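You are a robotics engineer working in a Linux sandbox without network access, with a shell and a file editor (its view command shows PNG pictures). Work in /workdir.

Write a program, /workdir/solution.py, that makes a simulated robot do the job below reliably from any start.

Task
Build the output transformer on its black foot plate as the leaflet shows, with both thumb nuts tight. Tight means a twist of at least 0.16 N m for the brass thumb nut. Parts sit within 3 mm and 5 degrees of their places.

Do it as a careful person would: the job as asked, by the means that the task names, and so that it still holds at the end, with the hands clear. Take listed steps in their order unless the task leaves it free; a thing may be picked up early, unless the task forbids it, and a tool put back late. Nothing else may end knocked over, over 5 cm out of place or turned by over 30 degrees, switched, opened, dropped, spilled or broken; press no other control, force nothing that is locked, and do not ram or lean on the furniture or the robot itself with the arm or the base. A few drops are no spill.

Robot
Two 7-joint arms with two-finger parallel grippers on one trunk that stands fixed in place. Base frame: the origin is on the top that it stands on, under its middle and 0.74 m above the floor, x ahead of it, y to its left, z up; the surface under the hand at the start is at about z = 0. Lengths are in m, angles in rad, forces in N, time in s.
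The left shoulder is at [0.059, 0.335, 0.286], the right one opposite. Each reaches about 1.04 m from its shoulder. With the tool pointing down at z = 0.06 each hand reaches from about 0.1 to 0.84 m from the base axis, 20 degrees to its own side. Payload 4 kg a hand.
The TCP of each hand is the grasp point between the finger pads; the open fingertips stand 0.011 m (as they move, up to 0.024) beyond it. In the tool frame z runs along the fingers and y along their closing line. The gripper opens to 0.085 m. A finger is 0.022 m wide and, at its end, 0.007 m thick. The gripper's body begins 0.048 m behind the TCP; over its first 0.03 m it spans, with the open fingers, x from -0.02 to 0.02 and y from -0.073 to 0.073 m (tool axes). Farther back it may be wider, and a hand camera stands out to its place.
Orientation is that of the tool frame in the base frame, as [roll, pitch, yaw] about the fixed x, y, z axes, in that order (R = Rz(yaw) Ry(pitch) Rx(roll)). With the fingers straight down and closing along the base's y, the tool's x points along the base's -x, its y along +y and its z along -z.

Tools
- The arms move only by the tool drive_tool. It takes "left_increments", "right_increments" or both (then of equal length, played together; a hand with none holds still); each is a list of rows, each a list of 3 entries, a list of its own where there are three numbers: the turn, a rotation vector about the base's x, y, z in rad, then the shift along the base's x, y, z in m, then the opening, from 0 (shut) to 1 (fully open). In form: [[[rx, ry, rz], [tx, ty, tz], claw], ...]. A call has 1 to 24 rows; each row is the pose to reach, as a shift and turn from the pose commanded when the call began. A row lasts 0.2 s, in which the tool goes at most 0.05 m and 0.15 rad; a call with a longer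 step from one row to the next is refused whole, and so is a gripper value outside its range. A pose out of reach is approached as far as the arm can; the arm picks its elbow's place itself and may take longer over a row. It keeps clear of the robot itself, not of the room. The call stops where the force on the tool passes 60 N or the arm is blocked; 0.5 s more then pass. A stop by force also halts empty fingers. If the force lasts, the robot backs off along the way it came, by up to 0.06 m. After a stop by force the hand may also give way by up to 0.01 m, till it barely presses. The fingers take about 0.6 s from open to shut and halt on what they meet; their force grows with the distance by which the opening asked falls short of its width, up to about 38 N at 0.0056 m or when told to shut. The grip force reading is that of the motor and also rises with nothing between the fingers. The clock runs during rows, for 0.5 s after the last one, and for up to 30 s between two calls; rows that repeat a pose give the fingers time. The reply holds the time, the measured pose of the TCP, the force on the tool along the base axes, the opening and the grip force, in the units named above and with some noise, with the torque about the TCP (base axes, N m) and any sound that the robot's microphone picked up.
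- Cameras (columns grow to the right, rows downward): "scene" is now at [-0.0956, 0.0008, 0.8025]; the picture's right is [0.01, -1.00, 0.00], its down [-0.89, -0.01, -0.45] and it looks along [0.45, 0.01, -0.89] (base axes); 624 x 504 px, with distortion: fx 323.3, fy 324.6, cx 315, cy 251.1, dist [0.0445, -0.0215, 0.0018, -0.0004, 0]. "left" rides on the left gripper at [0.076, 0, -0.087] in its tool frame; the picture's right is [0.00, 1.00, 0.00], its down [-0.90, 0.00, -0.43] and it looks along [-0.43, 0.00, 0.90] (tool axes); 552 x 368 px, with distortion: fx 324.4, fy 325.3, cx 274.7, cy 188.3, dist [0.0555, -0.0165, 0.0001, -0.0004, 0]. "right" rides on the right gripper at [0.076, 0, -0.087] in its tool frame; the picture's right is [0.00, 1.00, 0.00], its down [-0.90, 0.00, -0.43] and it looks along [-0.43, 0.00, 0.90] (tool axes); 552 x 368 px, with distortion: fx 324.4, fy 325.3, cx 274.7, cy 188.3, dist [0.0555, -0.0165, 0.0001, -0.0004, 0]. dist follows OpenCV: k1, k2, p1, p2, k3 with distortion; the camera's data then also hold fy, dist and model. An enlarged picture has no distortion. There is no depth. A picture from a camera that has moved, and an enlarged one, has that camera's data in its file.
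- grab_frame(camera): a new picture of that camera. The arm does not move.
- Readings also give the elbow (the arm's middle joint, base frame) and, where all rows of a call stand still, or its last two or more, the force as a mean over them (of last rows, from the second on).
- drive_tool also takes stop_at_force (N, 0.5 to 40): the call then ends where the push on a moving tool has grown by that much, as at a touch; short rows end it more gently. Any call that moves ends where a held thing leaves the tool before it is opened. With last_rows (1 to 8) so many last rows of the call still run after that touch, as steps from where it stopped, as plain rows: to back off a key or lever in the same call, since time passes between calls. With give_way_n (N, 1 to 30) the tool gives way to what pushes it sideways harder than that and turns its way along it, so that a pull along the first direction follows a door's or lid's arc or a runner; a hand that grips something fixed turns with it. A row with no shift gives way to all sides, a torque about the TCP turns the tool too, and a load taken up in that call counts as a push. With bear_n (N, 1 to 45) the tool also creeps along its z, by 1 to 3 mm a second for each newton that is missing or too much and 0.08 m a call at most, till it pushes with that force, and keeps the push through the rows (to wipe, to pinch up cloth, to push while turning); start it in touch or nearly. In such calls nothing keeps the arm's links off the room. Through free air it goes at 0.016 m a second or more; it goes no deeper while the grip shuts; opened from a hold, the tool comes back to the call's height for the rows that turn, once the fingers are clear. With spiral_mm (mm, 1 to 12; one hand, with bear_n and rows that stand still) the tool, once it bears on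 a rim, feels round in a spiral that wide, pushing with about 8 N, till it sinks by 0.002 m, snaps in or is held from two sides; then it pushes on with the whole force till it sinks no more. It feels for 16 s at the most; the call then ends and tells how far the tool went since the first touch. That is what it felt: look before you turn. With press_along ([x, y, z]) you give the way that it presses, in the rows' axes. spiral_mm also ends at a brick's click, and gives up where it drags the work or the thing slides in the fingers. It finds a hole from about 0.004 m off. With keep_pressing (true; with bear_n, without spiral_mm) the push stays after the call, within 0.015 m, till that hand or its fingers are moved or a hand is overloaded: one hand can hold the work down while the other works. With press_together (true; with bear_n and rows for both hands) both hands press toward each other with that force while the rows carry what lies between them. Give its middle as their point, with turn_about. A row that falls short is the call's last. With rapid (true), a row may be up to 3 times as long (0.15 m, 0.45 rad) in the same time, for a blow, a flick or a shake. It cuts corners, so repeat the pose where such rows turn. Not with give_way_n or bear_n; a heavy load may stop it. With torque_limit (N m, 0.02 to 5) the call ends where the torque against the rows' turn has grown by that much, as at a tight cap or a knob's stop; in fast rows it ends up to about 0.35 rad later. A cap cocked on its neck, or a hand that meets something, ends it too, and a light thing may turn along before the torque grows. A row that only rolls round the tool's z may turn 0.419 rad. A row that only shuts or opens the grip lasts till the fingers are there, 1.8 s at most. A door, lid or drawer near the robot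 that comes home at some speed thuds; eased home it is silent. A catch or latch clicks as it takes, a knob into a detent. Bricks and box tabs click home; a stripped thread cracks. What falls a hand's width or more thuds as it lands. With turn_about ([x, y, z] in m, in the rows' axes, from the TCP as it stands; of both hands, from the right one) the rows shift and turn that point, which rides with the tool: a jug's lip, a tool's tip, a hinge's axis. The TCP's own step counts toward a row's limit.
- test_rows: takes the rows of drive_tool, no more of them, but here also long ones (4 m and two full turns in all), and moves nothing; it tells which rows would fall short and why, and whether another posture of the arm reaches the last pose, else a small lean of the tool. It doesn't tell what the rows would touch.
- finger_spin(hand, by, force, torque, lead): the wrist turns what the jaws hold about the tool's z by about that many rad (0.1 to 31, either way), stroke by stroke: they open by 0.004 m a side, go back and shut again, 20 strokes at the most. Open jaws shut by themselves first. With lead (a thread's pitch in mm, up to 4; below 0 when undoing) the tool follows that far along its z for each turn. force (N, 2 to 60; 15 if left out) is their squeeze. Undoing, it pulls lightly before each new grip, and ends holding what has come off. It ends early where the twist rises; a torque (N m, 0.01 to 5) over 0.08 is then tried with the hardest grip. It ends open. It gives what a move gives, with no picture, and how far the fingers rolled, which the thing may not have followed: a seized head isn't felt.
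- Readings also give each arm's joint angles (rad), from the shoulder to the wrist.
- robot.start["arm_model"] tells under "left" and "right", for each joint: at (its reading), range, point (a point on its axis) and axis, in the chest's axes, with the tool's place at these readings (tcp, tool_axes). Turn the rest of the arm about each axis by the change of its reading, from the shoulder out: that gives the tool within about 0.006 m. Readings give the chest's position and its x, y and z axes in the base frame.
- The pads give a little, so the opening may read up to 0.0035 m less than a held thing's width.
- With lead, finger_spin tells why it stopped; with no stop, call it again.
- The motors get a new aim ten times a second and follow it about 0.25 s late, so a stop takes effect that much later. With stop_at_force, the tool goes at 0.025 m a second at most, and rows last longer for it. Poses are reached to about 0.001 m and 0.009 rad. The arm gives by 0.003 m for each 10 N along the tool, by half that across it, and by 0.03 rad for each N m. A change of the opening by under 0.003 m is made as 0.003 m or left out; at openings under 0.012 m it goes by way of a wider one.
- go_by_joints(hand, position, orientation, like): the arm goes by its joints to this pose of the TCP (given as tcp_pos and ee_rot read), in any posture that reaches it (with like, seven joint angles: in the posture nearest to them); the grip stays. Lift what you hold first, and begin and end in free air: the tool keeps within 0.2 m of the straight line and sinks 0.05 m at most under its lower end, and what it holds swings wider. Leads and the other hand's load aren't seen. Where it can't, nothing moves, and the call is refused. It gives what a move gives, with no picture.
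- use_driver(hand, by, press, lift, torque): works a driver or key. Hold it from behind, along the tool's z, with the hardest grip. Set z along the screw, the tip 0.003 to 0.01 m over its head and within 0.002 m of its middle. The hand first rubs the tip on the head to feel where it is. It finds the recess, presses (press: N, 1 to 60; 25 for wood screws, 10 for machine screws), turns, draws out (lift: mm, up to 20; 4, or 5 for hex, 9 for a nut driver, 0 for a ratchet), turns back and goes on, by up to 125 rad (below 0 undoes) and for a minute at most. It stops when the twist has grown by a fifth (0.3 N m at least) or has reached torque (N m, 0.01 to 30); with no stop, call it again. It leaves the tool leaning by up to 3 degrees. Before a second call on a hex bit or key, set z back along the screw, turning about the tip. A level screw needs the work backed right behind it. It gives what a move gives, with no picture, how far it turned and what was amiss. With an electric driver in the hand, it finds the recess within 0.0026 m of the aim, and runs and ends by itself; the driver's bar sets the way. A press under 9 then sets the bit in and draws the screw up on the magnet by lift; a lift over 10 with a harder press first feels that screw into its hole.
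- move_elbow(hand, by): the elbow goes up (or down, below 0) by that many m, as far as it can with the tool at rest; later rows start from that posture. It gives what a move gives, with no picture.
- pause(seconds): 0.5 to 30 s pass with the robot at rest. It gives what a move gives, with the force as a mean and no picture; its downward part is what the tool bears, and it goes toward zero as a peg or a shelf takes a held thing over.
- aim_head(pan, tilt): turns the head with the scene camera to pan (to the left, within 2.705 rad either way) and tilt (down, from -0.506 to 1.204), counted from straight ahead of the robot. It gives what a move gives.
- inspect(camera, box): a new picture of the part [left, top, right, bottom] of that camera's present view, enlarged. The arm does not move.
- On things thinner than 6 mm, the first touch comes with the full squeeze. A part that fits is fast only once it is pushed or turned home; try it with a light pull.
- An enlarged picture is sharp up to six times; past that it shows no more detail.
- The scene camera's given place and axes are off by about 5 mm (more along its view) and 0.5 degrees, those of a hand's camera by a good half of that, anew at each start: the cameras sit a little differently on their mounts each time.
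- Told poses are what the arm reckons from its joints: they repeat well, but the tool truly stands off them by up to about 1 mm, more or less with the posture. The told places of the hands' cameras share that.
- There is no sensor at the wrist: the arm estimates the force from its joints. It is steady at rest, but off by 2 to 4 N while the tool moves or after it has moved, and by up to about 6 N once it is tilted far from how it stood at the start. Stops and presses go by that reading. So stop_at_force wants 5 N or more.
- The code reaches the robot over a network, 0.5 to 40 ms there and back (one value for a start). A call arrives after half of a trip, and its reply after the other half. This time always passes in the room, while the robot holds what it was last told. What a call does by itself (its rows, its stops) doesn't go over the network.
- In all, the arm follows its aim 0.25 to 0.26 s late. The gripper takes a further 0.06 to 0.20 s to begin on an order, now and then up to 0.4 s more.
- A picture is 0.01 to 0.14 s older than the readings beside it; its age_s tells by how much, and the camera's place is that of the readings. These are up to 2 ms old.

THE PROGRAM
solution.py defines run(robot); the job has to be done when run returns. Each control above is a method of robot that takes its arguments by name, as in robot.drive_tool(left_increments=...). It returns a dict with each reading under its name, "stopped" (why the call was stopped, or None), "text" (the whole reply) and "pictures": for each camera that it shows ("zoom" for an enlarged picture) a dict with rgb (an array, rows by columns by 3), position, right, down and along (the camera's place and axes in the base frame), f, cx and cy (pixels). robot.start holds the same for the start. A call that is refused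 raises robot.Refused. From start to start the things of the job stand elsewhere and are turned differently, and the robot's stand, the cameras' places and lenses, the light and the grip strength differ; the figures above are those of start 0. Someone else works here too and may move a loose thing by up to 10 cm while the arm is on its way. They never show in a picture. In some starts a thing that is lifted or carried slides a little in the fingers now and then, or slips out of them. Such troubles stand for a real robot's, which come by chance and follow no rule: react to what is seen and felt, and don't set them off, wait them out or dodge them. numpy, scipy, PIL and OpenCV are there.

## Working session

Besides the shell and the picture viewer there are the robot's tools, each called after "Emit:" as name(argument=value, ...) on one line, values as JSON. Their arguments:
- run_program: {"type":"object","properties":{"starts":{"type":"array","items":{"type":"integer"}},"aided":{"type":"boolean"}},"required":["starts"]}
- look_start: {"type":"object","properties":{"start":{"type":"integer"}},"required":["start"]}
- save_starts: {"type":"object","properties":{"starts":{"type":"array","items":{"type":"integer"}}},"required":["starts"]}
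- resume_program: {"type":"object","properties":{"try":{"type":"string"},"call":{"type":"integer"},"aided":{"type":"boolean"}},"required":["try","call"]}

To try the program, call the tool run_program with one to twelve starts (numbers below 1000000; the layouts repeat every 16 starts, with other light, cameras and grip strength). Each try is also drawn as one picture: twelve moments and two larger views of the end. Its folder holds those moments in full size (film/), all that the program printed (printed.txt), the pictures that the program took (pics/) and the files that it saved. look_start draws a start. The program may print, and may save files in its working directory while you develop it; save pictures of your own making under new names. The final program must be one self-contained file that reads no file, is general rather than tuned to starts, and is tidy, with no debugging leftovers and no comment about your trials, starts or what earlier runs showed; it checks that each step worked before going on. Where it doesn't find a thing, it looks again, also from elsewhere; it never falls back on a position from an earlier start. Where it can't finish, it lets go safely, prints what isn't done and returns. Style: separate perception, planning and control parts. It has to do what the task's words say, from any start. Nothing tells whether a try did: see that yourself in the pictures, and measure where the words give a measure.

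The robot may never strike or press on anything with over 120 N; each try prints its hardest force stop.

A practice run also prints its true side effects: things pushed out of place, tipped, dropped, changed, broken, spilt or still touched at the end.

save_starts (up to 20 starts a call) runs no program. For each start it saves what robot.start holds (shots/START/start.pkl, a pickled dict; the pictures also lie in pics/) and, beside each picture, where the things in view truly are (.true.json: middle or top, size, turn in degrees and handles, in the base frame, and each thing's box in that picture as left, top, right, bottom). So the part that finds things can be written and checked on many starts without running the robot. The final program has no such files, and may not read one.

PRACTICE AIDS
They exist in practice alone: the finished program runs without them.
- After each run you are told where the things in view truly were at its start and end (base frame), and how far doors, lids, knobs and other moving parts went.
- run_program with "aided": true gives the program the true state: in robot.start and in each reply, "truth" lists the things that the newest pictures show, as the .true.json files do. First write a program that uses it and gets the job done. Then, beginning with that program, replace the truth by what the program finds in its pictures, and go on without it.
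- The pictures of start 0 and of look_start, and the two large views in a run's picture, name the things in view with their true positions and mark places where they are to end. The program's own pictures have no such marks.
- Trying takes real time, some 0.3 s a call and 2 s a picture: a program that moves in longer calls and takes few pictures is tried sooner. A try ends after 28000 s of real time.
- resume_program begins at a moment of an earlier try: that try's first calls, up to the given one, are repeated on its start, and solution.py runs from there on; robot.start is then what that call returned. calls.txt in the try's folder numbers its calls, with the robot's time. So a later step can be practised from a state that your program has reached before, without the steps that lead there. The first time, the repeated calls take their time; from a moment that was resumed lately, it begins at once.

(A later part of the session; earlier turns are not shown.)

```bash
cd /workdir && cat src/40_kinematics.py src/45_planner.py src/50_arm.py
```

```text
# ======================================================================================
# Planning
# ======================================================================================

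class Chain:
    """One arm's kinematics. Postures keep the elbow straight up, away from walls and leaflets."""

    def __init__(self, model, chest):
        self.home = np.array(model["at"])
        self.low, self.high = np.array(model["range"]).T
        self.points = apply(chest, model["point"])
        self.axes = unit(np.array(model["axis"]) @ chest[:3, :3].T)
        self.tool = chest @ pose(model["tcp"], Rotation.from_matrix(np.array(model["tool_axes"]).T).as_matrix())
        self.shoulder = self.points[1]
        self.upper_arm = norm(self.points[3] - self.points[1])
        self.forearm = norm(self.points[5] - self.points[3])
        self.hand = norm(self.tool[:3, 3] - self.points[5])

    def forward(self, q):
        """The tool's pose, and a point and the axis of each joint."""
        turns = Rotation.from_rotvec(self.axes * (q - self.home)[:, None]).as_matrix()
        R, p = np.eye(3), np.zeros(3)
        points, axes = np.empty((7, 3)), np.empty((7, 3))
        for i in range(7):
            points[i], axes[i] = R @ self.points[i] + p, R @ self.axes[i]
            R = R @ turns[i]
            p = points[i] - R @ self.points[i]
        return pose(p, R) @ self.tool, points, axes

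    def solve(self, tool, seed=None):
        """Joint angles for a pose of the tool, or None where it is out of reach."""
        q = self.first_guess(tool) if seed is None else np.array(seed)
        if q is None:
            return None
        free = [0, 1, 3, 4, 5, 6]
        for _ in range(25):
            reached, points, axes = self.forward(q)
            error = difference(tool, reached) * [1, 1, 1, 0.3, 0.3, 0.3]
            if norm(error) < 2e-4:
                if seed is None:
                    q = (q + math.pi) % (2 * math.pi) - math.pi
                return q if self.slack(q) > 0 else None
            J = np.hstack([np.cross(axes, reached[:3, 3] - points), 0.3 * axes])[free].T
            step = np.linalg.solve(J.T @ J + 1e-5 * np.eye(6), J.T @ error)
            q[free] += step * min(1.0, 0.5 / np.abs(step).max())
        return None

    def first_guess(self, tool):
        wrist = tool[:3, 3] - self.hand * tool[:3, 2] - self.shoulder
        a, b, c = self.upper_arm, self.forearm, norm(wrist)
        if not 0.2 < c < a + b:
            return None
        bend = math.acos((c * c - a * a - b * b) / (2 * a * b))
        lean = angle_between(wrist, EZ) - math.acos((a * a + c * c - b * b) / (2 * a * c))
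        q = np.array([math.atan2(wrist[1], wrist[0]) * self.axes[0, 2], lean, 0, bend, 0, math.pi - lean - bend, 0])
        reached, _, axes = self.forward(q)
        x = swing(tool[:3, 2], reached[:3, 2]) @ tool[:3, 0]
        q[6] = math.atan2(np.cross(reached[:3, 0], x) @ axes[6], reached[:3, 0] @ x)
        return q

    def slack(self, q):
        """How far the posture is from the nearest joint limit or from a stretched elbow."""
        margins = np.minimum(q - self.low, self.high - q) - [0.05, 0.05, 0.05, 0.03, 0.05, 0.05, 0.1]
        return float(min(margins.min(), q[3] - 0.3))


TRAVEL_HEIGHT = 0.142  # of the lowest point of hand and load: over the studs and their nuts
READY = 0.06           # how far behind a grip the hand stops to look
FINGER_ROOM, PALM_ROOM, LINK_RADIUS = 1.0 * MM, 5 * MM, 0.055
RELEASE = 6 * MM       # how much wider than a part the jaws open to let go of it
STEEPEST = 1.1


def tool_down(yaw, lean=0.0):
    return rot(EZ * yaw) @ np.diag([-1.0, 1.0, -1.0]) @ rot(EY * lean)


def backed_off(tool, distance):
    return shifted(tool, -distance * tool[:3, 2])


def aloft(tool, opening, load=None):
    """The tool's pose raised, if need be, to the height at which it travels."""
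    shapes = [(fingers(opening), tool), (PALM, tool)] + ([(load.shape, tool @ load.T)] if load else [])
    lowest = min(apply(T, shape.skin)[:, 2].min() for shape, T in shapes)
    return shifted(tool, EZ * max(0.0, TRAVEL_HEIGHT - lowest))


class Grip:
    """A way to take a part: the arm, its tool's pose, the part's width there and how far the jaws open."""

    def __init__(self, arm, tool, width, opening, cost):
        self.arm, self.tool, self.width, self.opening, self.cost = arm, tool, width, opening, cost


class Placing:
    """A way to put a held part down: its pose there, and how far above that the fingers must let go."""

    def __init__(self, T, drop, cost):
        self.T, self.drop, self.cost = T, drop, cost


class Planner:
    """Chooses grips, places and routes that are within reach and clear of everything known."""

    def __init__(self, world, arms):
        self.world, self.arms = world, arms

    def hand_clear(self, tool, opening, besides=None, load=None, extra=0.0):
        shapes = [(fingers(opening), tool, FINGER_ROOM), (PALM, tool, PALM_ROOM)]
        if load:
            shapes.append((load.shape, tool @ load.T, FINGER_ROOM))
        return not any(collide(shape, T, thing.shape, thing.T,
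                               room + thing.margin + (0 if thing in self.world.surfaces else extra))
                       for thing in self.world.things(besides) for shape, T, room in shapes)

    def links_clear(self, arm, joints):
        _, points, _ = arm.chain.forward(joints)
        shares = np.linspace(0, 1, 9)[:, None]
        links = np.vstack([points[1] + shares[3:] * (points[3] - points[1]), points[3] + shares * (points[5] - points[3])])
        other = self.arms[1 - self.arms.index(arm)]
        if np.linalg.norm(links[:, None] - other.parked_points, axis=2).min() < LINK_RADIUS + 0.1:
            return False
        return not any(thing.shape.touches(apply(inverse(thing.T), links), LINK_RADIUS + thing.margin)
                       for thing in self.world.furniture)

    def posture(self, arm, *tools):
        """Joint angles for the first pose, if the arm can pass through all of them; else None."""
        first = joints = arm.chain.solve(tools[0])
        for tool in tools[1:]:
            joints = None if joints is None else arm.chain.solve(tool, joints)
        if joints is None or not (self.links_clear(arm, first) and self.links_clear(arm, joints)):
            return None
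        return first

    def effort(self, arm, start, joints):
        """A cost for a long way and for a posture near the arm's limits."""
        return 0.08 * np.abs(joints - start).max() + 2 * max(0.0, 0.25 - arm.chain.slack(joints))

    def line_clear(self, start, end, opening, besides=None, load=None):
        count = math.ceil(norm(end[:3, 3] - start[:3, 3]) / 0.015)
        return all(self.hand_clear(shifted(start, (end[:3, 3] - start[:3, 3]) * (i + 1) / count), opening, besides, load)
                   for i in range(count))

    def plan(self, part, goals, lean, shunned):
        """The best grip from which the part can be put at one of the goals, or None."""
        best = None
        for cost, R, width in sorted(self.orientations(part, goals, lean), key=lambda item: item[0]):
            if best and cost + 0.15 >= best.cost:
                break
            for arm in self.arms:
                if any(g.arm is arm and norm(rotvec(g.tool[:3, :3].T @ R)) < 0.2 for g in shunned):
                    continue
                for grip, joints in itertools.islice(self.grips(arm, part, R, width), 3):
                    grip.cost += cost
                    if best and grip.cost >= best.cost:
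                        break
                    placing = self.placing(arm, joints, part, inverse(grip.tool) @ part.T, width, goals, lean, 6)
                    if placing:
                        grip.cost += placing.cost
                        best = grip if best is None or grip.cost < best.cost else best
                        break
        return best

    @staticmethod
    def orientations(part, goals, lean):
        """The tool's orientations with the pads flat on the part, each with a cost for leaning and the width."""
        kind, R = part.kind, part.T[:3, :3]
        downs = np.unique(np.reshape([-(goal @ S)[2, :3] for goal in goals for S in kind.symmetries], (-1, 3)).round(3), axis=0)
        if kind.turned:
            across = np.cross(EZ, R[:, 2]) if abs(R[2, 2]) < 0.995 else np.cross(EX, R[:, 2])
            closings = [(rot(R[:, 2] * a) @ unit(across), kind.size[1]) for a in np.radians(np.arange(0, 360, 15))]
        else:
            closings = [(s * R @ axis, kind.size @ axis) for axis in kind.closings for s in SIDES]
        for y, width in closings:
            square = R[:, 2] if abs(R[:, 2] @ y) < 0.5 else R[:, 1]
            for angle in np.radians(np.arange(0, 360, 7.5)):
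                z = rot(y * angle) @ square
                taking, giving = angle_between(z, -EZ), math.acos(min((downs @ (R.T @ z)).max(initial=-1), 1))
                if taking < STEEPEST and giving < lean:
                    yield 1.5 * taking ** 2 + 1.5 * giving ** 2 + 2 * giving, np.column_stack([np.cross(y, z), y, z]), width

    def grips(self, arm, part, R, width):
        """Grips in that orientation that are clear and within reach, the deepest and most central first."""
        kind = part.kind
        middle = pose(part.T[:3, 3] - R[:, 2] * (fingertip(width) - kind.depths[0]), R)
        ready = backed_off(middle, READY)
        joints = self.posture(arm, aloft(ready, FULL_OPENING), ready, middle)
        if joints is None or not self.hand_clear(ready, width, part):
            return
        options = [(0.2 * k + abs(x) * 50 + c, depth, x, min(width + gap, FULL_OPENING), extra)
                   for k, depth in enumerate(kind.depths) for x in np.array([0] if kind is NUT else [0, -4, 4, -8, 8]) * MM
                   for gap, extra, c in ((12 * MM, 5 * MM, 0), (10 * MM, 0, 0.4), (5 * MM, 0, 1.0))]
        for cost, depth, x, opening, extra in sorted(options):
            tool = shifted(middle, R[:, 2] * (depth - kind.depths[0]) + R[:, 0] * x)
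            if not (self.hand_clear(tool, width, part) and self.hand_clear(tool, opening, part, extra=extra)):
                continue
            ready = backed_off(tool, READY)
            if (self.line_clear(tool, ready, opening, part) and self.line_clear(ready, aloft(ready, opening), opening, part)
                    and self.line_clear(tool, aloft(tool, width), width, part)):
                yield Grip(arm, tool, width, opening, cost + self.effort(arm, arm.joints, joints)), joints

    def placing(self, arm, joints, part, hold, width, goals, lean, most_drop=9):
        """The best way to put a part, held like that, at one of the goals; or None."""
        options = []
        for T in (goal @ S for goal in goals for S in part.kind.symmetries):
            tool = T @ inverse(hold)
            guess = arm.chain.first_guess(tool) if tilt_of(tool) < lean else None
            if guess is not None:
                options.append((self.effort(arm, joints, guess) + 3 * tilt_of(tool) ** 2, T, tool))
        for cost, T, tool in sorted(options, key=lambda item: item[0])[:32]:
            high = aloft(tool, width, Thing(part.shape, hold))
            reached = self.posture(arm, high, tool)
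            if reached is None or arm.chain.slack(reached) < 0.08:
                continue
            for drop in np.arange(most_drop + 1) * MM:
                low = shifted(tool, EZ * drop)
                if self.hand_clear(low, width, part) and self.hand_clear(low, width + RELEASE, part):
                    if self.line_clear(low, high, width + RELEASE, part):
                        return Placing(T, drop, cost + 30 * drop)
                    break
        return None

    def resting_places(self, part, as_it_is=False):
        """Poses on free, level spots in front of the arms, in which the part lies nearer to upright or as it is."""
        kind, world = part.kind, self.world
        wanted = max(0, kind.turns_left(part.T) - 1)
        rests = [part.T[:3, :3]] if as_it_is else [rest for rest, turns in kind.rests if turns == wanted]
        radius = max(np.linalg.norm(kind.shape.skin @ rest[:2].T, axis=1).max() for rest in rests)
        spots = grid(np.arange(0.12, 0.53, 0.01), np.arange(-0.3, 0.41, 0.01), [0.0])
        beyond = BOARD.solids[0].side_distance(apply(inverse(world.board.T), spots))
        spots[:, 2] = (beyond < 0) * BOARD_TOP * MM
        room = np.min([thing.shape.distance(apply(inverse(thing.T), spots + EZ * z)) - thing.margin
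                       for thing in world.things(part) if thing not in world.surfaces for z in (0.01, 0.06)], axis=0) - radius
        appeal = np.minimum(room, 0.06) - 0.1 * np.linalg.norm(spots[:, :2] - [0.3, 0], axis=1)
        usable = (room > 0.012) & (np.abs(beyond) > radius + 4 * MM)
        chosen = []
        for spot in spots[usable][np.argsort(-appeal[usable])]:
            if len(chosen) < 4 and all(norm(spot - other) > 0.08 for other in chosen):
                chosen.append(spot)
        spins = [0.0] if kind.turned and not as_it_is else np.arange(0, 2 * math.pi, math.pi / 4)
        return [lying(kind, rot(EZ * spin) @ rest, spot, spot[2]) for spot in chosen for rest in rests for spin in spins]

    def route(self, arm, tool):
        """Postures that take the arm to a pose without touching anything, the last being the goal; or None."""
        start, goal = arm.joints, arm.chain.solve(tool)
        if goal is None:
            return None
        for rise, pull in ((0, 0), (0.04, 0), (0.04, 0.08), (0.1, 0.04), (0.18, 0.06), (0.26, 0.1)):
            for vias in ([(start + goal) / 2], [start, goal]) if rise else ([],):
                path = [start] + [self.raised(arm, q, rise, pull) for q in vias] + [goal]
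                if all(q is not None for q in path) and all(self.sweep_clear(arm, a, b) for a, b in zip(path, path[1:])):
                    return path[1:]
        return None

    @staticmethod
    def raised(arm, joints, rise, pull):
        tool = arm.chain.forward(joints)[0]
        inward = (arm.chain.shoulder - tool[:3, 3]) * [1, 1, 0]
        return arm.chain.solve(shifted(tool, EZ * rise + unit(inward) * np.clip(norm(inward) - 0.3, 0, pull)), joints)

    def sweep_clear(self, arm, start, end):
        length = np.abs(end - start) @ [0.6, 0.6, 0.4, 0.5, 0.3, 0.3, 0.1]
        for share in np.linspace(0, 1, math.ceil(length / 0.02) + 1)[1:-1]:
            joints = start + share * (end - start)
            extra = min(0.012, 0.15 * length * min(share, 1 - share) - 0.004)
            if not (self.links_clear(arm, joints)
                    and self.hand_clear(arm.chain.forward(joints)[0], arm.opening, load=arm.load, extra=extra)):
                return False
        return True

    def vantage(self, arm, point, distance, yaws, leans):
        """The handiest clear pose from which the arm's camera sees a point from that far; or None."""
        options = []
        for yaw, lean in itertools.product(yaws, leans):
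            R = tool_down(yaw, lean)
            sight = arm.mount[:3, 3] + distance * unit([-0.35, 0, 1])
            tool = aloft(pose(point - R @ sight, R), arm.opening)
            joints = self.posture(arm, tool)
            if joints is not None:
                slant = angle_between(apply(tool, arm.mount[:3, 3]) - point, EZ)
                options.append((self.effort(arm, arm.joints, joints) + 0.5 * slant ** 2, tool))
        return next((tool for _, tool in sorted(options, key=lambda item: item[0])
                     if self.hand_clear(tool, arm.opening, extra=0.015)), None)

    def aside(self, arm, tool, side):
        """A clear pose a little to the side of this one, for a view from another angle."""
        for distance in side * np.array([0.045, -0.045, 0.02, -0.02]):
            beside = shifted(tool, unit(tool[:3, 1] * [1, 1, 0]) * distance)
            if self.posture(arm, beside) is not None and self.hand_clear(beside, FULL_OPENING, extra=0.01):
                return beside
        return tool


# ======================================================================================
# Control: the robot's arms and cameras
# ======================================================================================

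ROW_TIME, MOST_ROWS = 0.2, 24


class Setback(Exception):
    """Something went wrong that another attempt may put right."""


class Link:
    """The robot and its latest readings."""

    def __init__(self, robot):
        self.robot, self.readings = robot, robot.start

    def call(self, name, **arguments):
        try:
            reply = getattr(self.robot, name)(**arguments)
        except self.robot.Refused as refusal:
            raise Setback(f"{name} was refused: {refusal}") from refusal
        if "left_tcp_pos" in reply:
            self.readings = reply
        return reply

    def enlarge(self, camera, wide, points, margin):
        """A picture of that part of a camera's wide view which holds the points."""
        pixels = wide.project(points)
        middle = (pixels.min(axis=0) + pixels.max(axis=0)) / 2
        extent = np.ptp(pixels, axis=0) + 2 * margin * wide.scale(points.mean(axis=0))
        half = np.clip((extent / wide.size).max(), 1 / 6, 1) * wide.size / 2
        middle = np.clip(middle, half, wide.size - half)
        box = np.round(np.r_[middle - half, middle + half]).astype(int).tolist()
        return self.call("inspect", camera=camera, box=box)["pictures"]["zoom"]


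class Arm:
    """One arm with its hand and camera."""

    def __init__(self, link, side):
        self.link, self.side = link, side
        start = link.robot.start
        self.chain = Chain(start["arm_model"][side], pose(start["chest position"], np.array(start["chest axes"]).T))
        self.wide = View(start["pictures"][side])
        self.mount = inverse(self.tool) @ self.wide.camera
        self.correction = np.eye(4)
        self.claw, self.load, self.load_width, self.parked = 1.0, None, 0.0, False
        self.parking = np.array([0.1 * self.chain.axes[0, 2], -0.2, 0, 1.45, 0, 1.2, 0])
        tool, points, _ = self.chain.forward(self.parking)
        self.parked_points = np.vstack([np.linspace(a, b, 6) for a, b in
                                        itertools.pairwise([points[1], points[3], points[5], tool[:3, 3]])])

    def reading(self, name):
        return self.link.readings[f"{self.side}_{name}"]

    @property
    def tool(self):
        return pose(self.reading("tcp_pos"), Rotation.from_euler("xyz", self.reading("ee_rot")).as_matrix())

    @property
    def joints(self):
        return np.array(self.reading("joint angles"))

    @property
    def opening(self):
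        return self.reading("grip_width")

    @property
    def lost_load(self):
        return self.load is not None and self.opening < self.load_width - 5 * MM

    def drive(self, steps, **options):
        """Play steps (shift and turn from where the call begins); returns why it stopped, if it did."""
        rows = [[step[3:].tolist(), step[:3].tolist(), self.claw] for step in steps]
        self.parked = False
        return self.link.call("drive_tool", **{f"{self.side}_increments": rows}, **options)["stopped"]

    def glide(self, target, speed=0.16, **options):
        """Go in a straight line, easing in and out; returns why it stopped short, if it did."""
        step = difference(target, self.tool)
        count = max(1, math.ceil(max(norm(step[:3]) / speed, norm(step[3:]) / 0.4) / ROW_TIME))
        paces = np.ones(count) if options or count < 3 else np.r_[0.5, np.ones(count - 1), 0.5]
        shares, count = np.r_[0, np.cumsum(paces)] / paces.sum(), len(paces)
        for first in range(0, count, MOST_ROWS):
            stopped = self.drive([step * (s - shares[first]) for s in shares[first + 1:first + 1 + MOST_ROWS]], **options)
            if stopped:
                return stopped
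        return None

    def move(self, target, speed=0.16):
        """Glide through free air."""
        stopped = self.glide(target, speed)
        if stopped or norm(difference(target, self.tool)[:3]) > 4 * MM:
            raise Setback(f"the {self.side} arm stopped short: {stopped}")

    def swing_to(self, joints, tool=None):
        """Go by the joints, in stages where the arm swings far round its base."""
        start = self.joints
        count = max(1, math.ceil(abs(joints[0] - start[0]) / 1.1))
        self.parked = False
        for i in range(1, count + 1):
            like = start + (joints - start) * i / count
            T = tool if i == count and tool is not None else self.chain.forward(like)[0]
            stopped = self.link.call("go_by_joints", hand=self.side, position=T[:3, 3].tolist(), like=like.tolist(),
                                     orientation=Rotation.from_matrix(T[:3, :3]).as_euler("xyz").tolist())["stopped"]
            if stopped:
                raise Setback(f"the {self.side} arm stopped short: {stopped}")

    def set_jaws(self, opening):
        self.claw = min(1.0, opening / FULL_OPENING)
        self.drive([np.zeros(6)])

    def look(self, points, margin, blockers):
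        """An enlarged view of the points, with the fingers among what may hide them."""
        tool = self.tool
        self.wide.camera = tool @ self.mount @ self.correction
        picture = self.link.enlarge(self.side, self.wide, np.atleast_2d(points), margin)
        return View(picture, self.correction, [*blockers, (fingers(self.opening), tool)])
```

```bash
cd /workdir && cat src/55_pilot.py
```

```text
# ======================================================================================
# Control: getting about and looking around
# ======================================================================================

class Pilot:
    """Takes the hands about the bench, one at a time, without touching anything."""

    def __init__(self, robot):
        self.link = Link(robot)
        self.arms = [Arm(self.link, side) for side in ("left", "right")]
        self.world = World([arm.chain.shoulder for arm in self.arms])
        self.planner = Planner(self.world, self.arms)

    def unfold(self):
        for arm in self.arms:
            arm.move(shifted(arm.tool, [-0.04, 0, max(0.0, 0.38 - arm.tool[2, 3])]))
        self.park_both()

    def rise(self, arm):
        high = aloft(arm.tool, arm.opening, arm.load)
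        if high[2, 3] > arm.tool[2, 3] + 2 * MM:
            arm.move(high)

    def park(self, arm):
        if not arm.parked:
            self.rise(arm)
            joints = np.r_[arm.parking[:6], np.clip(arm.joints[6], -2.8, 2.8)]
            if arm.tool[2, 3] < 0.3:
                raised = self.planner.raised(arm, arm.joints, 0.32 - arm.tool[2, 3], 0.1)
                if raised is not None and not self.planner.sweep_clear(arm, arm.joints, joints):
                    arm.swing_to(raised)
            arm.swing_to(joints)
            arm.parked = True

    def park_both(self):
        for arm in self.arms:
            self.park(arm)

    def travel(self, arm, tool):
        """Take the tool to a pose at travelling height, with the other arm out of the way."""
        self.park(self.arms[1 - self.arms.index(arm)])
        self.rise(arm)
        path = self.planner.route(arm, tool)
        if path is None and not arm.parked:
            self.park(arm)
            path = self.planner.route(arm, tool)
        if path is None:
            raise Setback("there is no clear way")
        for joints in path[:-1]:
            arm.swing_to(joints)
        arm.swing_to(path[-1], tool)

    def approach(self, arm, tool):
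        """Take the tool to a pose: straight if that is near, else by way of the travelling height."""
        step = difference(tool, arm.tool)
        if (norm(step[:3]) > 0.16 or norm(step[3:]) > 0.12 or abs(arm.joints[2]) > 0.3
                or not self.planner.line_clear(pose(arm.tool[:3, 3], tool[:3, :3]), tool, arm.opening, load=arm.load)):
            self.travel(arm, aloft(tool, arm.opening, arm.load))
        if norm(difference(tool, arm.tool)[:3]) > 2.5 * MM:
            arm.move(tool)

    def go_to_see(self, point, distance):
        """Bring a hand's camera over a point, with the jaws open; returns that arm, or None if neither can."""
        for arm in sorted(self.arms, key=lambda arm: norm(arm.chain.shoulder - point)):
            tool = self.planner.vantage(arm, point, distance, np.arange(0, 6.2, math.pi / 6), (-0.5, -0.25, 0, 0.25, 0.5))
            if tool is not None and self.planner.route(arm, tool) is not None:
                self.travel(arm, tool)
                arm.set_jaws(FULL_OPENING)
                return arm
        return None

    def look(self, arm, points, margin, besides=None):
        """A hand camera's view of the points, in which everything known but one thing counts as in the way."""
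        load = [(arm.load.shape, arm.tool @ arm.load.T)] if arm.load else []
        return arm.look(points, margin, self.world.blockers(besides) + load)

    def look_from_both_sides(self, arm, tool, groups, margin, besides):
        """Views of groups of points on the foot plate, from either side of a tool's line of approach."""
        views = []
        for k, points in enumerate(groups):
            points = apply(self.world.foot.T, points)
            for side in SIDES[::1 - 2 * k]:
                sight = tool[:3, :3] @ unit([-0.22, 0.24 * side, 1])
                eye, middle = apply(tool, arm.mount[:3, 3]), points.mean(axis=0)
                self.approach(arm, shifted(tool, middle + sight * (eye[2] - middle[2]) / sight[2] - eye))
                views.append(self.look(arm, points, margin, besides))
        return views


class Scout:
    """Finds the bench and the parts on it, with the head's camera and with those of the hands."""

    def __init__(self, pilot):
        self.pilot, self.link, self.world = pilot, pilot.link, pilot.world
        self.correction, self.decoys = np.eye(4), []

    def head_view(self):
        return View(self.link.call("grab_frame", camera="scene")["pictures"]["scene"], self.correction)

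    def find_bench(self):
        """Find the kit board, the leaflets and the foot plate, and learn how each camera truly sits."""
        world = self.world
        for pan, tilt in ((0.1, 1.1), (0.5, 1.05), (-0.3, 1.05), (0.1, 0.9), (0.3, 1.2)):
            self.link.call("aim_head", pan=pan, tilt=tilt)
            board = find_board(self.head_view())
            if board is None:
                continue
            self.link.call("aim_head", pan=0.5 * math.atan2(board[1, 3], 0.4), tilt=min(tilt + 0.05, 1.2))
            wide = self.furnish(board)
            close = self.link.enlarge("scene", wide, apply(board @ FOOT_POCKET, FOOT.corners), 0.03)
            foot = find_foot(View(close, self.correction), board @ FOOT_POCKET, 0.025)
            if foot is not None and world.leaflets:
                break
        else:
            raise Setback("the kit board with its foot plate and leaflet isn't seen")
        world.foot = Thing(FOOT, on_table(foot.T))
        world.built.append(world.foot)
        for arm in self.pilot.arms:
            self.calibrate_hand(arm)
        self.pilot.park_both()
        self.furnish(world.foot.T @ inverse(FOOT_POCKET))

    def align_head(self, views, board, finest):
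        """Set the head's camera right by views of the board, given its place."""
        shift = board @ inverse(refine(BOARD, board, views, BENCH, 5 * finest, finest).T)
        for view in views:
            view.camera = shift @ view.camera
        self.correction = inverse(views[0].told) @ views[0].camera

    def furnish(self, board):
        """Note the board's place and that of the furniture round it; returns the head's view."""
        wide = self.head_view()
        self.align_head([wide], board, 3 * MM)
        self.world.furnish(board, find_leaflets(wide, board) or [leaflet.T for leaflet in self.world.leaflets])
        return wide

    def calibrate_hand(self, arm):
        """Look at the foot plate from several sides to learn how a hand's camera truly sits."""
        foot, sightings = self.world.foot, []
        middle = apply(foot.T, EZ * 0.05)
        outward = math.atan2(*(middle - arm.chain.shoulder)[1::-1])
        for yaw, lean, distance in ((1.1, 0, 0.3), (2.0, 0.25, 0.26), (3.1, -0.2, 0.28), (4.2, 0.1, 0.25), (5.1, -0.1, 0.3),
                                    (3.7, 0, 0.32), (2.6, 0, 0.24), (1.5, -0.15, 0.28)):
            tool = self.pilot.planner.vantage(arm, middle, distance, outward + yaw + np.array([0, -0.3, 0.3]), [lean])
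            if tool is not None and len(sightings) < 5:
                self.pilot.travel(arm, tool)
                view = self.pilot.look(arm, apply(foot.T, FOOT.corners), 0.008, foot)
                fit = find_foot(view, foot.T, 0.02)
                if fit is not None:
                    sightings.append((view, fit))
        if len(sightings) < 3:
            raise Setback(f"the {arm.side} camera doesn't make out the foot plate")
        arm.correction, T = calibrate(sightings)
        for view, _ in sightings:
            view.camera = view.told @ arm.correction
        arm.correction, foot.T = calibrate([(view, refine(FOOT, T, [view], BENCH, 1.5 * MM, 0.5 * MM))
                                            for view, _ in sightings])

    def from_head(self, tiles):
        """Enlarged views of tiles of the bench, each with its windows, taken with both arms drawn back."""
        self.pilot.park_both()
        wide = self.head_view()
        views = [View(self.link.enlarge("scene", wide, tile.corners, 0.05), self.correction) for tile in tiles]
        self.align_head(views, self.world.board.T, 1.2 * MM)
        return [(view, tile.split(3, 2)) for view, tile in zip(views, tiles)]

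    def from_hand(self, tile):
        """The same of one tile, from whichever hand can get over it."""
        arm = self.pilot.go_to_see(tile.middle, 0.38)
        return [(self.pilot.look(arm, quarter.corners, 0.05), quarter.split(2, 2)) for quarter in tile.split(2, 2)] if arm else []

    def search(self, wanted):
        """Search ever more widely and thoroughly, for as long as wanted() holds."""
        world = self.world
        middle = world.board.T @ pose([0, -0.075, 0])
        tiles = Patch(middle, (0.42, 0.345)).split(3, 3)
        sights = self.from_head(tiles)
        forget_moved([view for view, _ in sights], world)
        for thoroughness, least in ((0, SURE), (1, 0.82)):
            pick_out(sights, world, thoroughness, least, self.decoys)
        hidden = sorted(tiles, key=lambda tile: min(norm(tile.middle - base.T[:3, 3] * [3, 1.4, 0]) for base in world.bases))
        for tile in hidden:
            if wanted():
                close = self.from_hand(tile)
                for thoroughness, least in ((0, SURE), (1, 0.82)):
                    pick_out(close, world, thoroughness, least, [])
                sights += close
        if wanted():
            pick_out(sights, world, 2, LIKELY, self.decoys)

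    def find(self, kind):
        """The loose part of a kind that lies nearest to the foot plate."""
        def parts():
            return [part for part in self.world.loose if part.kind is kind]

        if not parts():
            self.search(lambda: not parts())
        if not parts():
            raise Setback(f"no {kind.name} is seen")
        return min(parts(), key=lambda part: len(part.failed_grips) + norm(part.T[:3, 3] - self.world.foot.T[:3, 3]))
```

```bash
cd /workdir && cat src/60_builder.py
```

```text
# ======================================================================================
# Control: handling one part
# ======================================================================================

TOUCH = 7  # N


class Handler:
    """Takes parts up, keeps track of how they sit in the hand, and puts them down."""

    def __init__(self, pilot, scout):
        self.pilot, self.scout, self.planner, self.world = pilot, scout, pilot.planner, pilot.world

    def choose_grip(self, part, seat):
        """A grip for building the part in, or else one for laying it down where that can be had; or None."""
        planner, kind = self.planner, part.kind
        for shunned in (part.failed_grips, [])[:1 + bool(part.failed_grips)]:
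            grip = (planner.plan(part, [seat], kind.lean, shunned)
                    or planner.plan(part, planner.resting_places(part), STEEPEST, shunned))
            if grip:
                return grip
        return None

    def pin_down(self, part):
        """Measure a part's pose from two sides, for want of a grip from which to look at it."""
        arm = self.pilot.go_to_see(part.T[:3, 3], 0.24)
        views = self.sight(arm, part, []) if arm else []
        if not views:
            self.give_up(part)
        self.pilot.approach(arm, self.planner.aside(arm, arm.tool, 1.5))
        self.sight(arm, part, views)

    def give_up(self, part):
        self.world.loose.remove(part)
        self.scout.decoys.append(part)
        raise Setback(f"the {part.kind.name} isn't where it was seen")

    def sight(self, arm, part, earlier):
        """Look at a loose part and correct its pose; returns the views that show it where it is now, if any."""
        view = self.pilot.look(arm, apply(part.T, part.shape.corners), 0.012 if earlier else 0.02, part)
        fit = follow(part.kind, part.T, [view], self.world)
        if fit is None or (fit.merit < LIKELY and not (earlier and norm(fit.T[:3, 3] - part.T[:3, 3]) < 4 * MM)):
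            return []
        both = follow(part.kind, fit.T, [view, *earlier], self.world, 0.004, 0) if earlier else None
        if both is not None and both.quality > fit.quality - 0.15:
            part.T = both.T
            return [view, *earlier]
        part.T = fit.T
        return [view]

    def take(self, part, seat):
        """Close in on a part, looking at it on the way, and lift it; returns the arm that holds it."""
        views, arm, misses = [], None, 0
        for _ in range(8):
            grip, planned = self.choose_grip(part, seat), part.T
            if grip is None:
                self.pin_down(part)
                grip, planned, views = self.choose_grip(part, seat), part.T, []
            if grip is None:
                raise Setback(f"there is no way to grip the {part.kind.name}")
            views, arm = views if grip.arm is arm else [], grip.arm
            ready, near = backed_off(grip.tool, READY), bool(views)
            if near:
                if not self.planner.hand_clear(ready, arm.opening):
                    arm.set_jaws(grip.opening)
                self.pilot.approach(arm, ready)
            else:
                self.pilot.travel(arm, self.planner.aside(arm, aloft(ready, FULL_OPENING), SIDES[misses]))
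                arm.set_jaws(FULL_OPENING)
            views = self.sight(arm, part, views[:2])
            misses += not views
            if misses == 2:
                self.give_up(part)
            tool = part.T @ inverse(planned) @ grip.tool
            if (near and len(views) > 1 and norm(difference(part.T, planned) * [1, 1, 1, 0.04, 0.04, 0.04]) < 4 * MM
                    and self.planner.hand_clear(tool, grip.opening, part, extra=-0.5 * MM)
                    and self.planner.hand_clear(shifted(tool, EZ * 0.4 * MM), grip.width, part, extra=-0.5 * MM)):
                part.failed_grips.append(grip)
                self.grasp(arm, part, tool, grip)
                part.failed_grips.clear()
                return arm
        raise Setback(f"the {part.kind.name} can't be pinned down")

    def grasp(self, arm, part, tool, grip):
        kind, ready = part.kind, arm.tool
        arm.claw = grip.opening / FULL_OPENING
        arm.move(backed_off(tool, 0.03), 0.08)
        if arm.glide(tool, 0.025, stop_at_force=TOUCH + 2) and norm(difference(tool, arm.tool)[:3]) > 2 * MM:
            arm.glide(ready)
            raise Setback(f"the fingers met something over the {kind.name}")
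        if kind.thin and part.T[2, 3] < self.world.ground(part.T[:3, 3]) + 4 * MM:
            arm.set_jaws(grip.width + 4 * MM)
            arm.glide(backed_off(tool, -5 * MM), 0.005, stop_at_force=TOUCH)
        arm.set_jaws(0)
        if not -4 * MM < arm.opening - grip.width < 2 * MM:
            arm.set_jaws(max(grip.opening, arm.opening + RELEASE))
            arm.glide(ready)
            raise Setback(f"the jaws didn't close on the {kind.name}")
        self.world.loose.remove(part)
        part.T = inverse(arm.tool) @ part.T
        part.T[1, 3] = 0
        arm.load, arm.load_width = part, grip.width
        arm.move(shifted(arm.tool, EZ * 0.02), 0.05)
        self.pilot.rise(arm)
        self.check_load(arm)

    def check_load(self, arm):
        """Measure how the held part sits in the hand."""
        part = arm.load
        if arm.lost_load:
            raise Setback(f"the {part.kind.name} has slipped out")
        view = arm.look(apply(arm.tool @ part.T, part.shape.corners), 0.008, self.world.blockers())
        fit = find_in_hand(part.kind, part.T, [view.relative_to(arm.tool)])
        if fit.quality < 0.45:
            raise Setback(f"the {part.kind.name} isn't seen in the hand")
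        part.T = part.kind.nearest(fit.T, part.T)

    def let_go(self, arm):
        part, arm.load = arm.load, None
        part.T = arm.tool @ part.T
        arm.set_jaws(arm.load_width + RELEASE)
        arm.move(shifted(arm.tool, EZ * 0.02), 0.05)
        self.pilot.rise(arm)

    def lay_down(self, arm):
        """Put the held part on a free spot, as near to upright as the grip allows."""
        part = arm.load
        in_air = Part(part.kind, arm.tool @ part.T)
        for as_it_is, most_drop in ((False, 9), (True, 30)):
            placing = self.planner.placing(arm, arm.joints, in_air, part.T, arm.load_width,
                                           self.planner.resting_places(in_air, as_it_is), STEEPEST + 0.2, most_drop)
            if placing:
                break
        else:
            raise Setback(f"there is no place to lay the {part.kind.name} down")
        self.pilot.approach(arm, shifted(placing.T, EZ * 0.04) @ inverse(part.T))
        low = shifted(placing.T, EZ * (placing.drop - 0.5 * MM)) @ inverse(part.T)
        if not arm.glide(shifted(low, EZ * 0.008), 0.025, stop_at_force=TOUCH):
            arm.glide(low, 0.01, stop_at_force=TOUCH)
        self.world.loose.append(part)
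        self.let_go(arm)
        part.T = placing.T


# ======================================================================================
# Control: building the transformer
# ======================================================================================

ROUNDS = 12       # the most for one step
HOVER = 2.5 * MM  # over the guide's top, where the aim is checked for the last time
STAGE = 2.5 * MM  # the way down between two checks of the aim

PIN_UNDER_NUT = 8 * MM  # from the tops of the terminal pins to that of a seated nut
NUT_PLAY = 0.6 * MM  # left under each nut until both are down; one nut alone would tip the clamp
RUNNING_TORQUE = 0.25
TIGHT_TORQUE = 0.45  # N m as the arm estimates it, which may be up to 0.2 more than the true twist
LEAST_SLIP = 0.28    # N m: where the fingers slip on a nut at less, that proves nothing


class Fastening:
    """A thumb nut on its stud, and the hand that turns it. Its gap over the seat is felt with the shut fingers."""

    def __init__(self, pilot, arm, step, seat):
        self.pilot, self.arm, self.step, self.seat, self.nut = pilot, arm, step, seat, arm.load
        self.rotation = swing(arm.tool[:3, 2], -EZ) @ arm.tool[:3, :3]
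        self.seated_top, self.gap, self.tight = None, None, False

    def over(self, point, height, opening):
        """The tool's pose with the fingertips at that height over a point."""
        return pose([*point[:2], height + fingertip(opening)], self.rotation)

    def touch_down(self, point, start, lowest):
        """The height at which the shut fingers meet something over a point."""
        arm, above = self.arm, self.over(point, start, 0)
        self.pilot.approach(arm, above)
        if arm.claw:
            arm.set_jaws(0)
        arm.glide(self.over(point, lowest, 0), 0.006, stop_at_force=TOUCH)
        height = arm.tool[2, 3] - fingertip(0)
        arm.move(shifted(arm.tool, EZ * 0.008), 0.05)
        return height

    def measure(self):
        """Feel how far the nut stands over its seat; the pins of the terminal board give the measure."""
        top = self.seat[2, 3] + NUT.shape.high[2]
        felt = self.touch_down(self.seat[:3, 3], top + 0.006 + (0.008 if self.gap is None else self.gap), top - 0.004)
        if self.seated_top is None:
            pin = apply(self.pilot.world.foot.T, EX * math.copysign(PINS_X[1] * MM, self.step.seat[0, 3]))
            self.seated_top = self.touch_down(pin, felt + 0.008, top - PIN_UNDER_NUT - 0.005) + PIN_UNDER_NUT
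        self.gap = felt - self.seated_top
        self.nut.T = shifted(self.seat, EZ * self.gap)
        print("   gap", round(self.gap * 1000, 2), round((self.seated_top - top) * 1000, 2))

    def spin(self, turns, torque):
        """Turn the nut that is between the fingers; returns why that stopped early, if it did, and the angle."""
        arm = self.arm
        arm.load, arm.claw = None, (NUT.size[1] + 2 * RELEASE) / FULL_OPENING
        reply = self.pilot.link.call("finger_spin", hand=arm.side, by=2 * math.pi * turns, force=20, torque=torque, lead=PITCH)
        arm.move(shifted(arm.tool, EZ * 0.018), 0.05)
        print("   spun", round(turns, 1), reply["stopped"], reply["fingers rolled"])
        self.measure()
        return reply["stopped"], reply["fingers rolled"]

    def turn(self, turns, torque):
        """Put the fingers round the nut and turn it."""
        arm, width = self.arm, NUT.size[1]
        tool = self.over(self.seat[:3, 3], self.seated_top + self.gap - NUT.shape.high[2] - NUT.depths[0], width)
        self.pilot.approach(arm, shifted(tool, EZ * 0.014))
        arm.set_jaws(width + 2 * RELEASE)
        if arm.glide(tool, 0.02, stop_at_force=TOUCH + 2):
            raise Setback("the fingers met something over the thumb nut")
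        return self.spin(turns, torque)

    def tighten(self):
        """Turn the nut till it resists; returns whether it was as good as tight before."""
        stopped, rolled = self.turn(2, TIGHT_TORQUE)
        slip = re.search(r"about ([\d.]+) N m", stopped or "")
        self.tight = bool(stopped) and (float(slip[1]) > LEAST_SLIP if slip else "torque asked" in stopped)
        return self.tight and rolled < 4


class Builder:
    """Goes through the steps of the leaflet, going on from what is seen and felt after each setback."""

    def __init__(self, pilot, scout):
        self.pilot, self.scout, self.planner, self.world = pilot, scout, pilot.planner, pilot.world
        self.handler = Handler(pilot, scout)
        self.done, self.fastenings = set(), []
        self.tries, self.finished = 0, False

    def holder(self):
        return next((arm for arm in self.pilot.arms if arm.load), None)

    def build(self):
        rounds = collections.Counter()
        while not self.finished:
            step = next((step for step in STEPS if step not in self.done), None)
            rounds[step] += 1
            if rounds[step] > ROUNDS:
                raise Setback("too many attempts have failed")
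            try:
                self.advance(step) if step else self.fasten()
            except Setback as setback:
                print(f"Setback: {setback}")
                self.recover()

    def recover(self):
        """Draw the hands up, and give a part up as lost if it is no longer between the fingers."""
        for arm in self.pilot.arms:
            if arm.lost_load:
                arm.load = None
            if not arm.parked:
                arm.glide(aloft(arm.tool, arm.opening, arm.load), 0.05)

    def advance(self, step):
        """Take a step's part, unless it is held already, and build it in or lay it down for a better grip."""
        arm = self.holder()
        if arm is None:
            reference, seat = self.reference(step)
            self.tries = 0
            arm = self.handler.take(self.scout.find(step.kind), reference.T @ seat)
        self.tries += 1
        if self.tries > 3 or not self.build_in(arm, step, feel=self.tries > 1):
            self.handler.lay_down(arm)

    def reference(self, step):
        """The thing by which a step's part is aimed, and the part's seat relative to it."""
        if step.kind in (WASHER, RED_COIL, YELLOW_COIL):
            return self.world.built[1], inverse(STEPS[0].seat) @ step.seat
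        return self.world.foot, step.seat

    def build_in(self, arm, step, feel):
        """Aim the held part at its place, put it there and check it; False if the grip doesn't allow that."""
        part = arm.load
        reference, seat = self.reference(step)
        placing = self.planner.placing(arm, arm.joints, part, part.T, arm.load_width, [reference.T @ seat], part.kind.lean)
        if placing is None or not self.can_spin(part):
            return False
        seat = inverse(reference.T) @ placing.T
        high = aloft(placing.T @ inverse(part.T), arm.opening, part)
        views = self.pilot.look_from_both_sides(arm, high, step.landmarks, 0.012, reference)
        fit = find_known(reference.shape, reference.T, views)
        if fit.quality < 0.4:
            raise Setback(f"the place for the {part.kind.name} isn't seen")
        seat = fit.T @ seat
        self.aim(arm, shifted(seat, EZ * (step.travel + HOVER)))
        if not self.can_spin(part):
            return False
        if step.kind is NUT:
            self.start_nut(arm, step, seat)
        else:
            self.slide_home(arm, step, shifted(seat, EZ * (placing.drop or -0.3 * MM)), feel)
            self.handler.let_go(arm)
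            self.check_seat(arm, step, part, seat)
        part.margin = 0.0
        self.world.built.append(part)
        self.done.add(step)
        return True

    @staticmethod
    def can_spin(part):
        """A held nut has to lie on the tool's axis, about which it will be turned."""
        return part.kind is not NUT or (abs(part.T[0, 3]) < 1.5 * MM and abs(part.T[2, 2]) > math.cos(0.07))

    def aim(self, arm, entry):
        """Bring the held part to a pose in stages, measuring each time how it sits in the hand."""
        part, holds = arm.load, []
        self.handler.check_load(arm)
        arm.move(aloft(entry @ inverse(part.T), arm.opening, part))
        arm.move(shifted(entry, EZ * 3 * STAGE) @ inverse(part.T))
        for k, gain in ((2, 1.0), (1, 0.8), (0, 0.6)):
            self.handler.check_load(arm)
            holds = [T for T in holds if norm(difference(T, part.T)[:3]) < 0.7 * MM] + [part.T]
            part.T = nudged(part.T, np.mean([difference(T, part.T) for T in holds], axis=0))
            gain = gain if len(holds) > 1 else 1.0
            step_down = difference(shifted(entry, EZ * k * STAGE) @ inverse(part.T), arm.tool)
            if arm.drive([step_down * [gain, gain, 1, gain, gain, gain]]):
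                raise Setback(f"the {part.kind.name} was stopped over its place")
            print("   aim error", difference(shifted(entry, EZ * k * STAGE), arm.tool @ part.T) * 1000)

    def slide_home(self, arm, step, home, feel):
        """Lower the aimed part, slowly on to its guide; feel round for the way in if asked to."""
        part = arm.load
        home = home @ inverse(part.T)
        entered = shifted(home, EZ * max(0.0, arm.tool[2, 3] - home[2, 3] - HOVER - 0.006))
        arm.glide(entered, 0.008, stop_at_force=TOUCH)
        if feel and step.travel and arm.tool[2, 3] > entered[2, 3] + 2 * MM and not arm.lost_load:
            arm.drive([np.zeros(6)] * 2, bear_n=TOUCH, spiral_mm=2, press_along=[0, 0, -1])
            home[:2, 3] = arm.tool[:2, 3]
        if home[2, 3] + 0.5 * MM < arm.tool[2, 3] < entered[2, 3] + 2 * MM:
            arm.glide(home, 0.02, stop_at_force=TOUCH + 5 * feel)
        if arm.lost_load or arm.tool[2, 3] > home[2, 3] + 1.8 * MM:
            raise Setback(f"the {part.kind.name} doesn't go home")

    def check_seat(self, arm, step, part, seat):
        """See that a part lies where it should; if it is seen elsewhere, it counts as loose again."""
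        arm.set_jaws(FULL_OPENING)
        part.T = seat
        views = self.pilot.look_from_both_sides(arm, arm.tool, step.landmarks, 0.012, part)
        fit = refine(part.shape, seat, views, spread(2 * MM, 2 * MM, 0.02, 0.03))
        print("   seated", part.kind.name, round(fit.quality, 2), difference(fit.T, part.T) * 1000)
        if merit(part.kind, fit, views[0]) < LIKELY or not step.admits(seat, fit.T):
            other = find_near_seat(part.kind, seat, views)
            fit = other if other is not None and other.quality > fit.quality + 0.05 else fit
            if not step.admits(seat, fit.T):
                part.T = fit.T
                self.world.loose.append(part)
                raise Setback(f"the {part.kind.name} doesn't sit right")
        if step.kind is CORE:
            part.T = fit.T

    def start_nut(self, arm, step, seat):
        """Set the aimed nut on its stud and give it its first turns."""
        arm.glide(shifted(seat, EZ * 0.003) @ inverse(arm.load.T), 0.005, stop_at_force=5)
        if arm.lost_load:
            raise Setback("the thumb nut has slipped out")
        fastening = Fastening(self.pilot, arm, step, seat)
        print("   touch", (arm.tool @ arm.load.T - seat)[:3, 3] * 1000)
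        fastening.spin(3.8, RUNNING_TORQUE)
        if fastening.gap < -2.5 * MM:
            raise Setback("the thumb nut hasn't stayed on its stud")
        self.fastenings.append(fastening)

    def check_nut(self, fastening):
        if fastening.gap < -2.5 * MM:
            self.fastenings.remove(fastening)
            self.world.built.remove(fastening.nut)
            self.done.remove(fastening.step)
            raise Setback("a thumb nut has come off its stud")

    def fasten(self):
        """Run both nuts down, then tighten them by turns until neither gives any more."""
        for fastening in self.fastenings[::-1]:
            for _ in range(5):
                if fastening.gap < NUT_PLAY + 0.6 * MM:
                    break
                fastening.turn(min(3.8, (fastening.gap - NUT_PLAY) / (PITCH * MM)), RUNNING_TORQUE)
                self.check_nut(fastening)
            else:
                raise Setback("a thumb nut doesn't run down")
        for fastening in itertools.islice(itertools.cycle(self.fastenings), 8):
            both_were_tight = all(each.tight for each in self.fastenings)
            if fastening.tighten() and both_were_tight:
                break
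        else:
            raise Setback("the thumb nuts don't get tight")
        if any(abs(fastening.gap) > 2.5 * MM for fastening in self.fastenings):
            raise Setback("a thumb nut is tight but not down")
        self.finished = True

    def stand_down(self):
        """Put down whatever is still held and draw both arms back."""
        self.recover()
        arm = self.holder()
        if arm is not None:
            self.handler.lay_down(arm)
        self.pilot.park_both()

    def undone(self):
        names = [step.kind.name for step in STEPS if step not in self.done]
        return (f"not built in: {', '.join(names)}; " if names else "") + "the thumb nuts aren't known to be tight"


def run(robot):
    pilot = Pilot(robot)
    scout = Scout(pilot)
    builder = Builder(pilot, scout)
    try:
        pilot.unfold()
        scout.find_bench()
        scout.search(pilot.world.missing)
        builder.build()
        print("The transformer is built and both thumb nuts are tight.")
    except Setback as setback:
        print(f"Not finished, as {setback}: {builder.undone()}.")
    try:
        builder.stand_down()
    except Setback as setback:
        print(f"The hands couldn't be drawn clear: {setback}.")
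```

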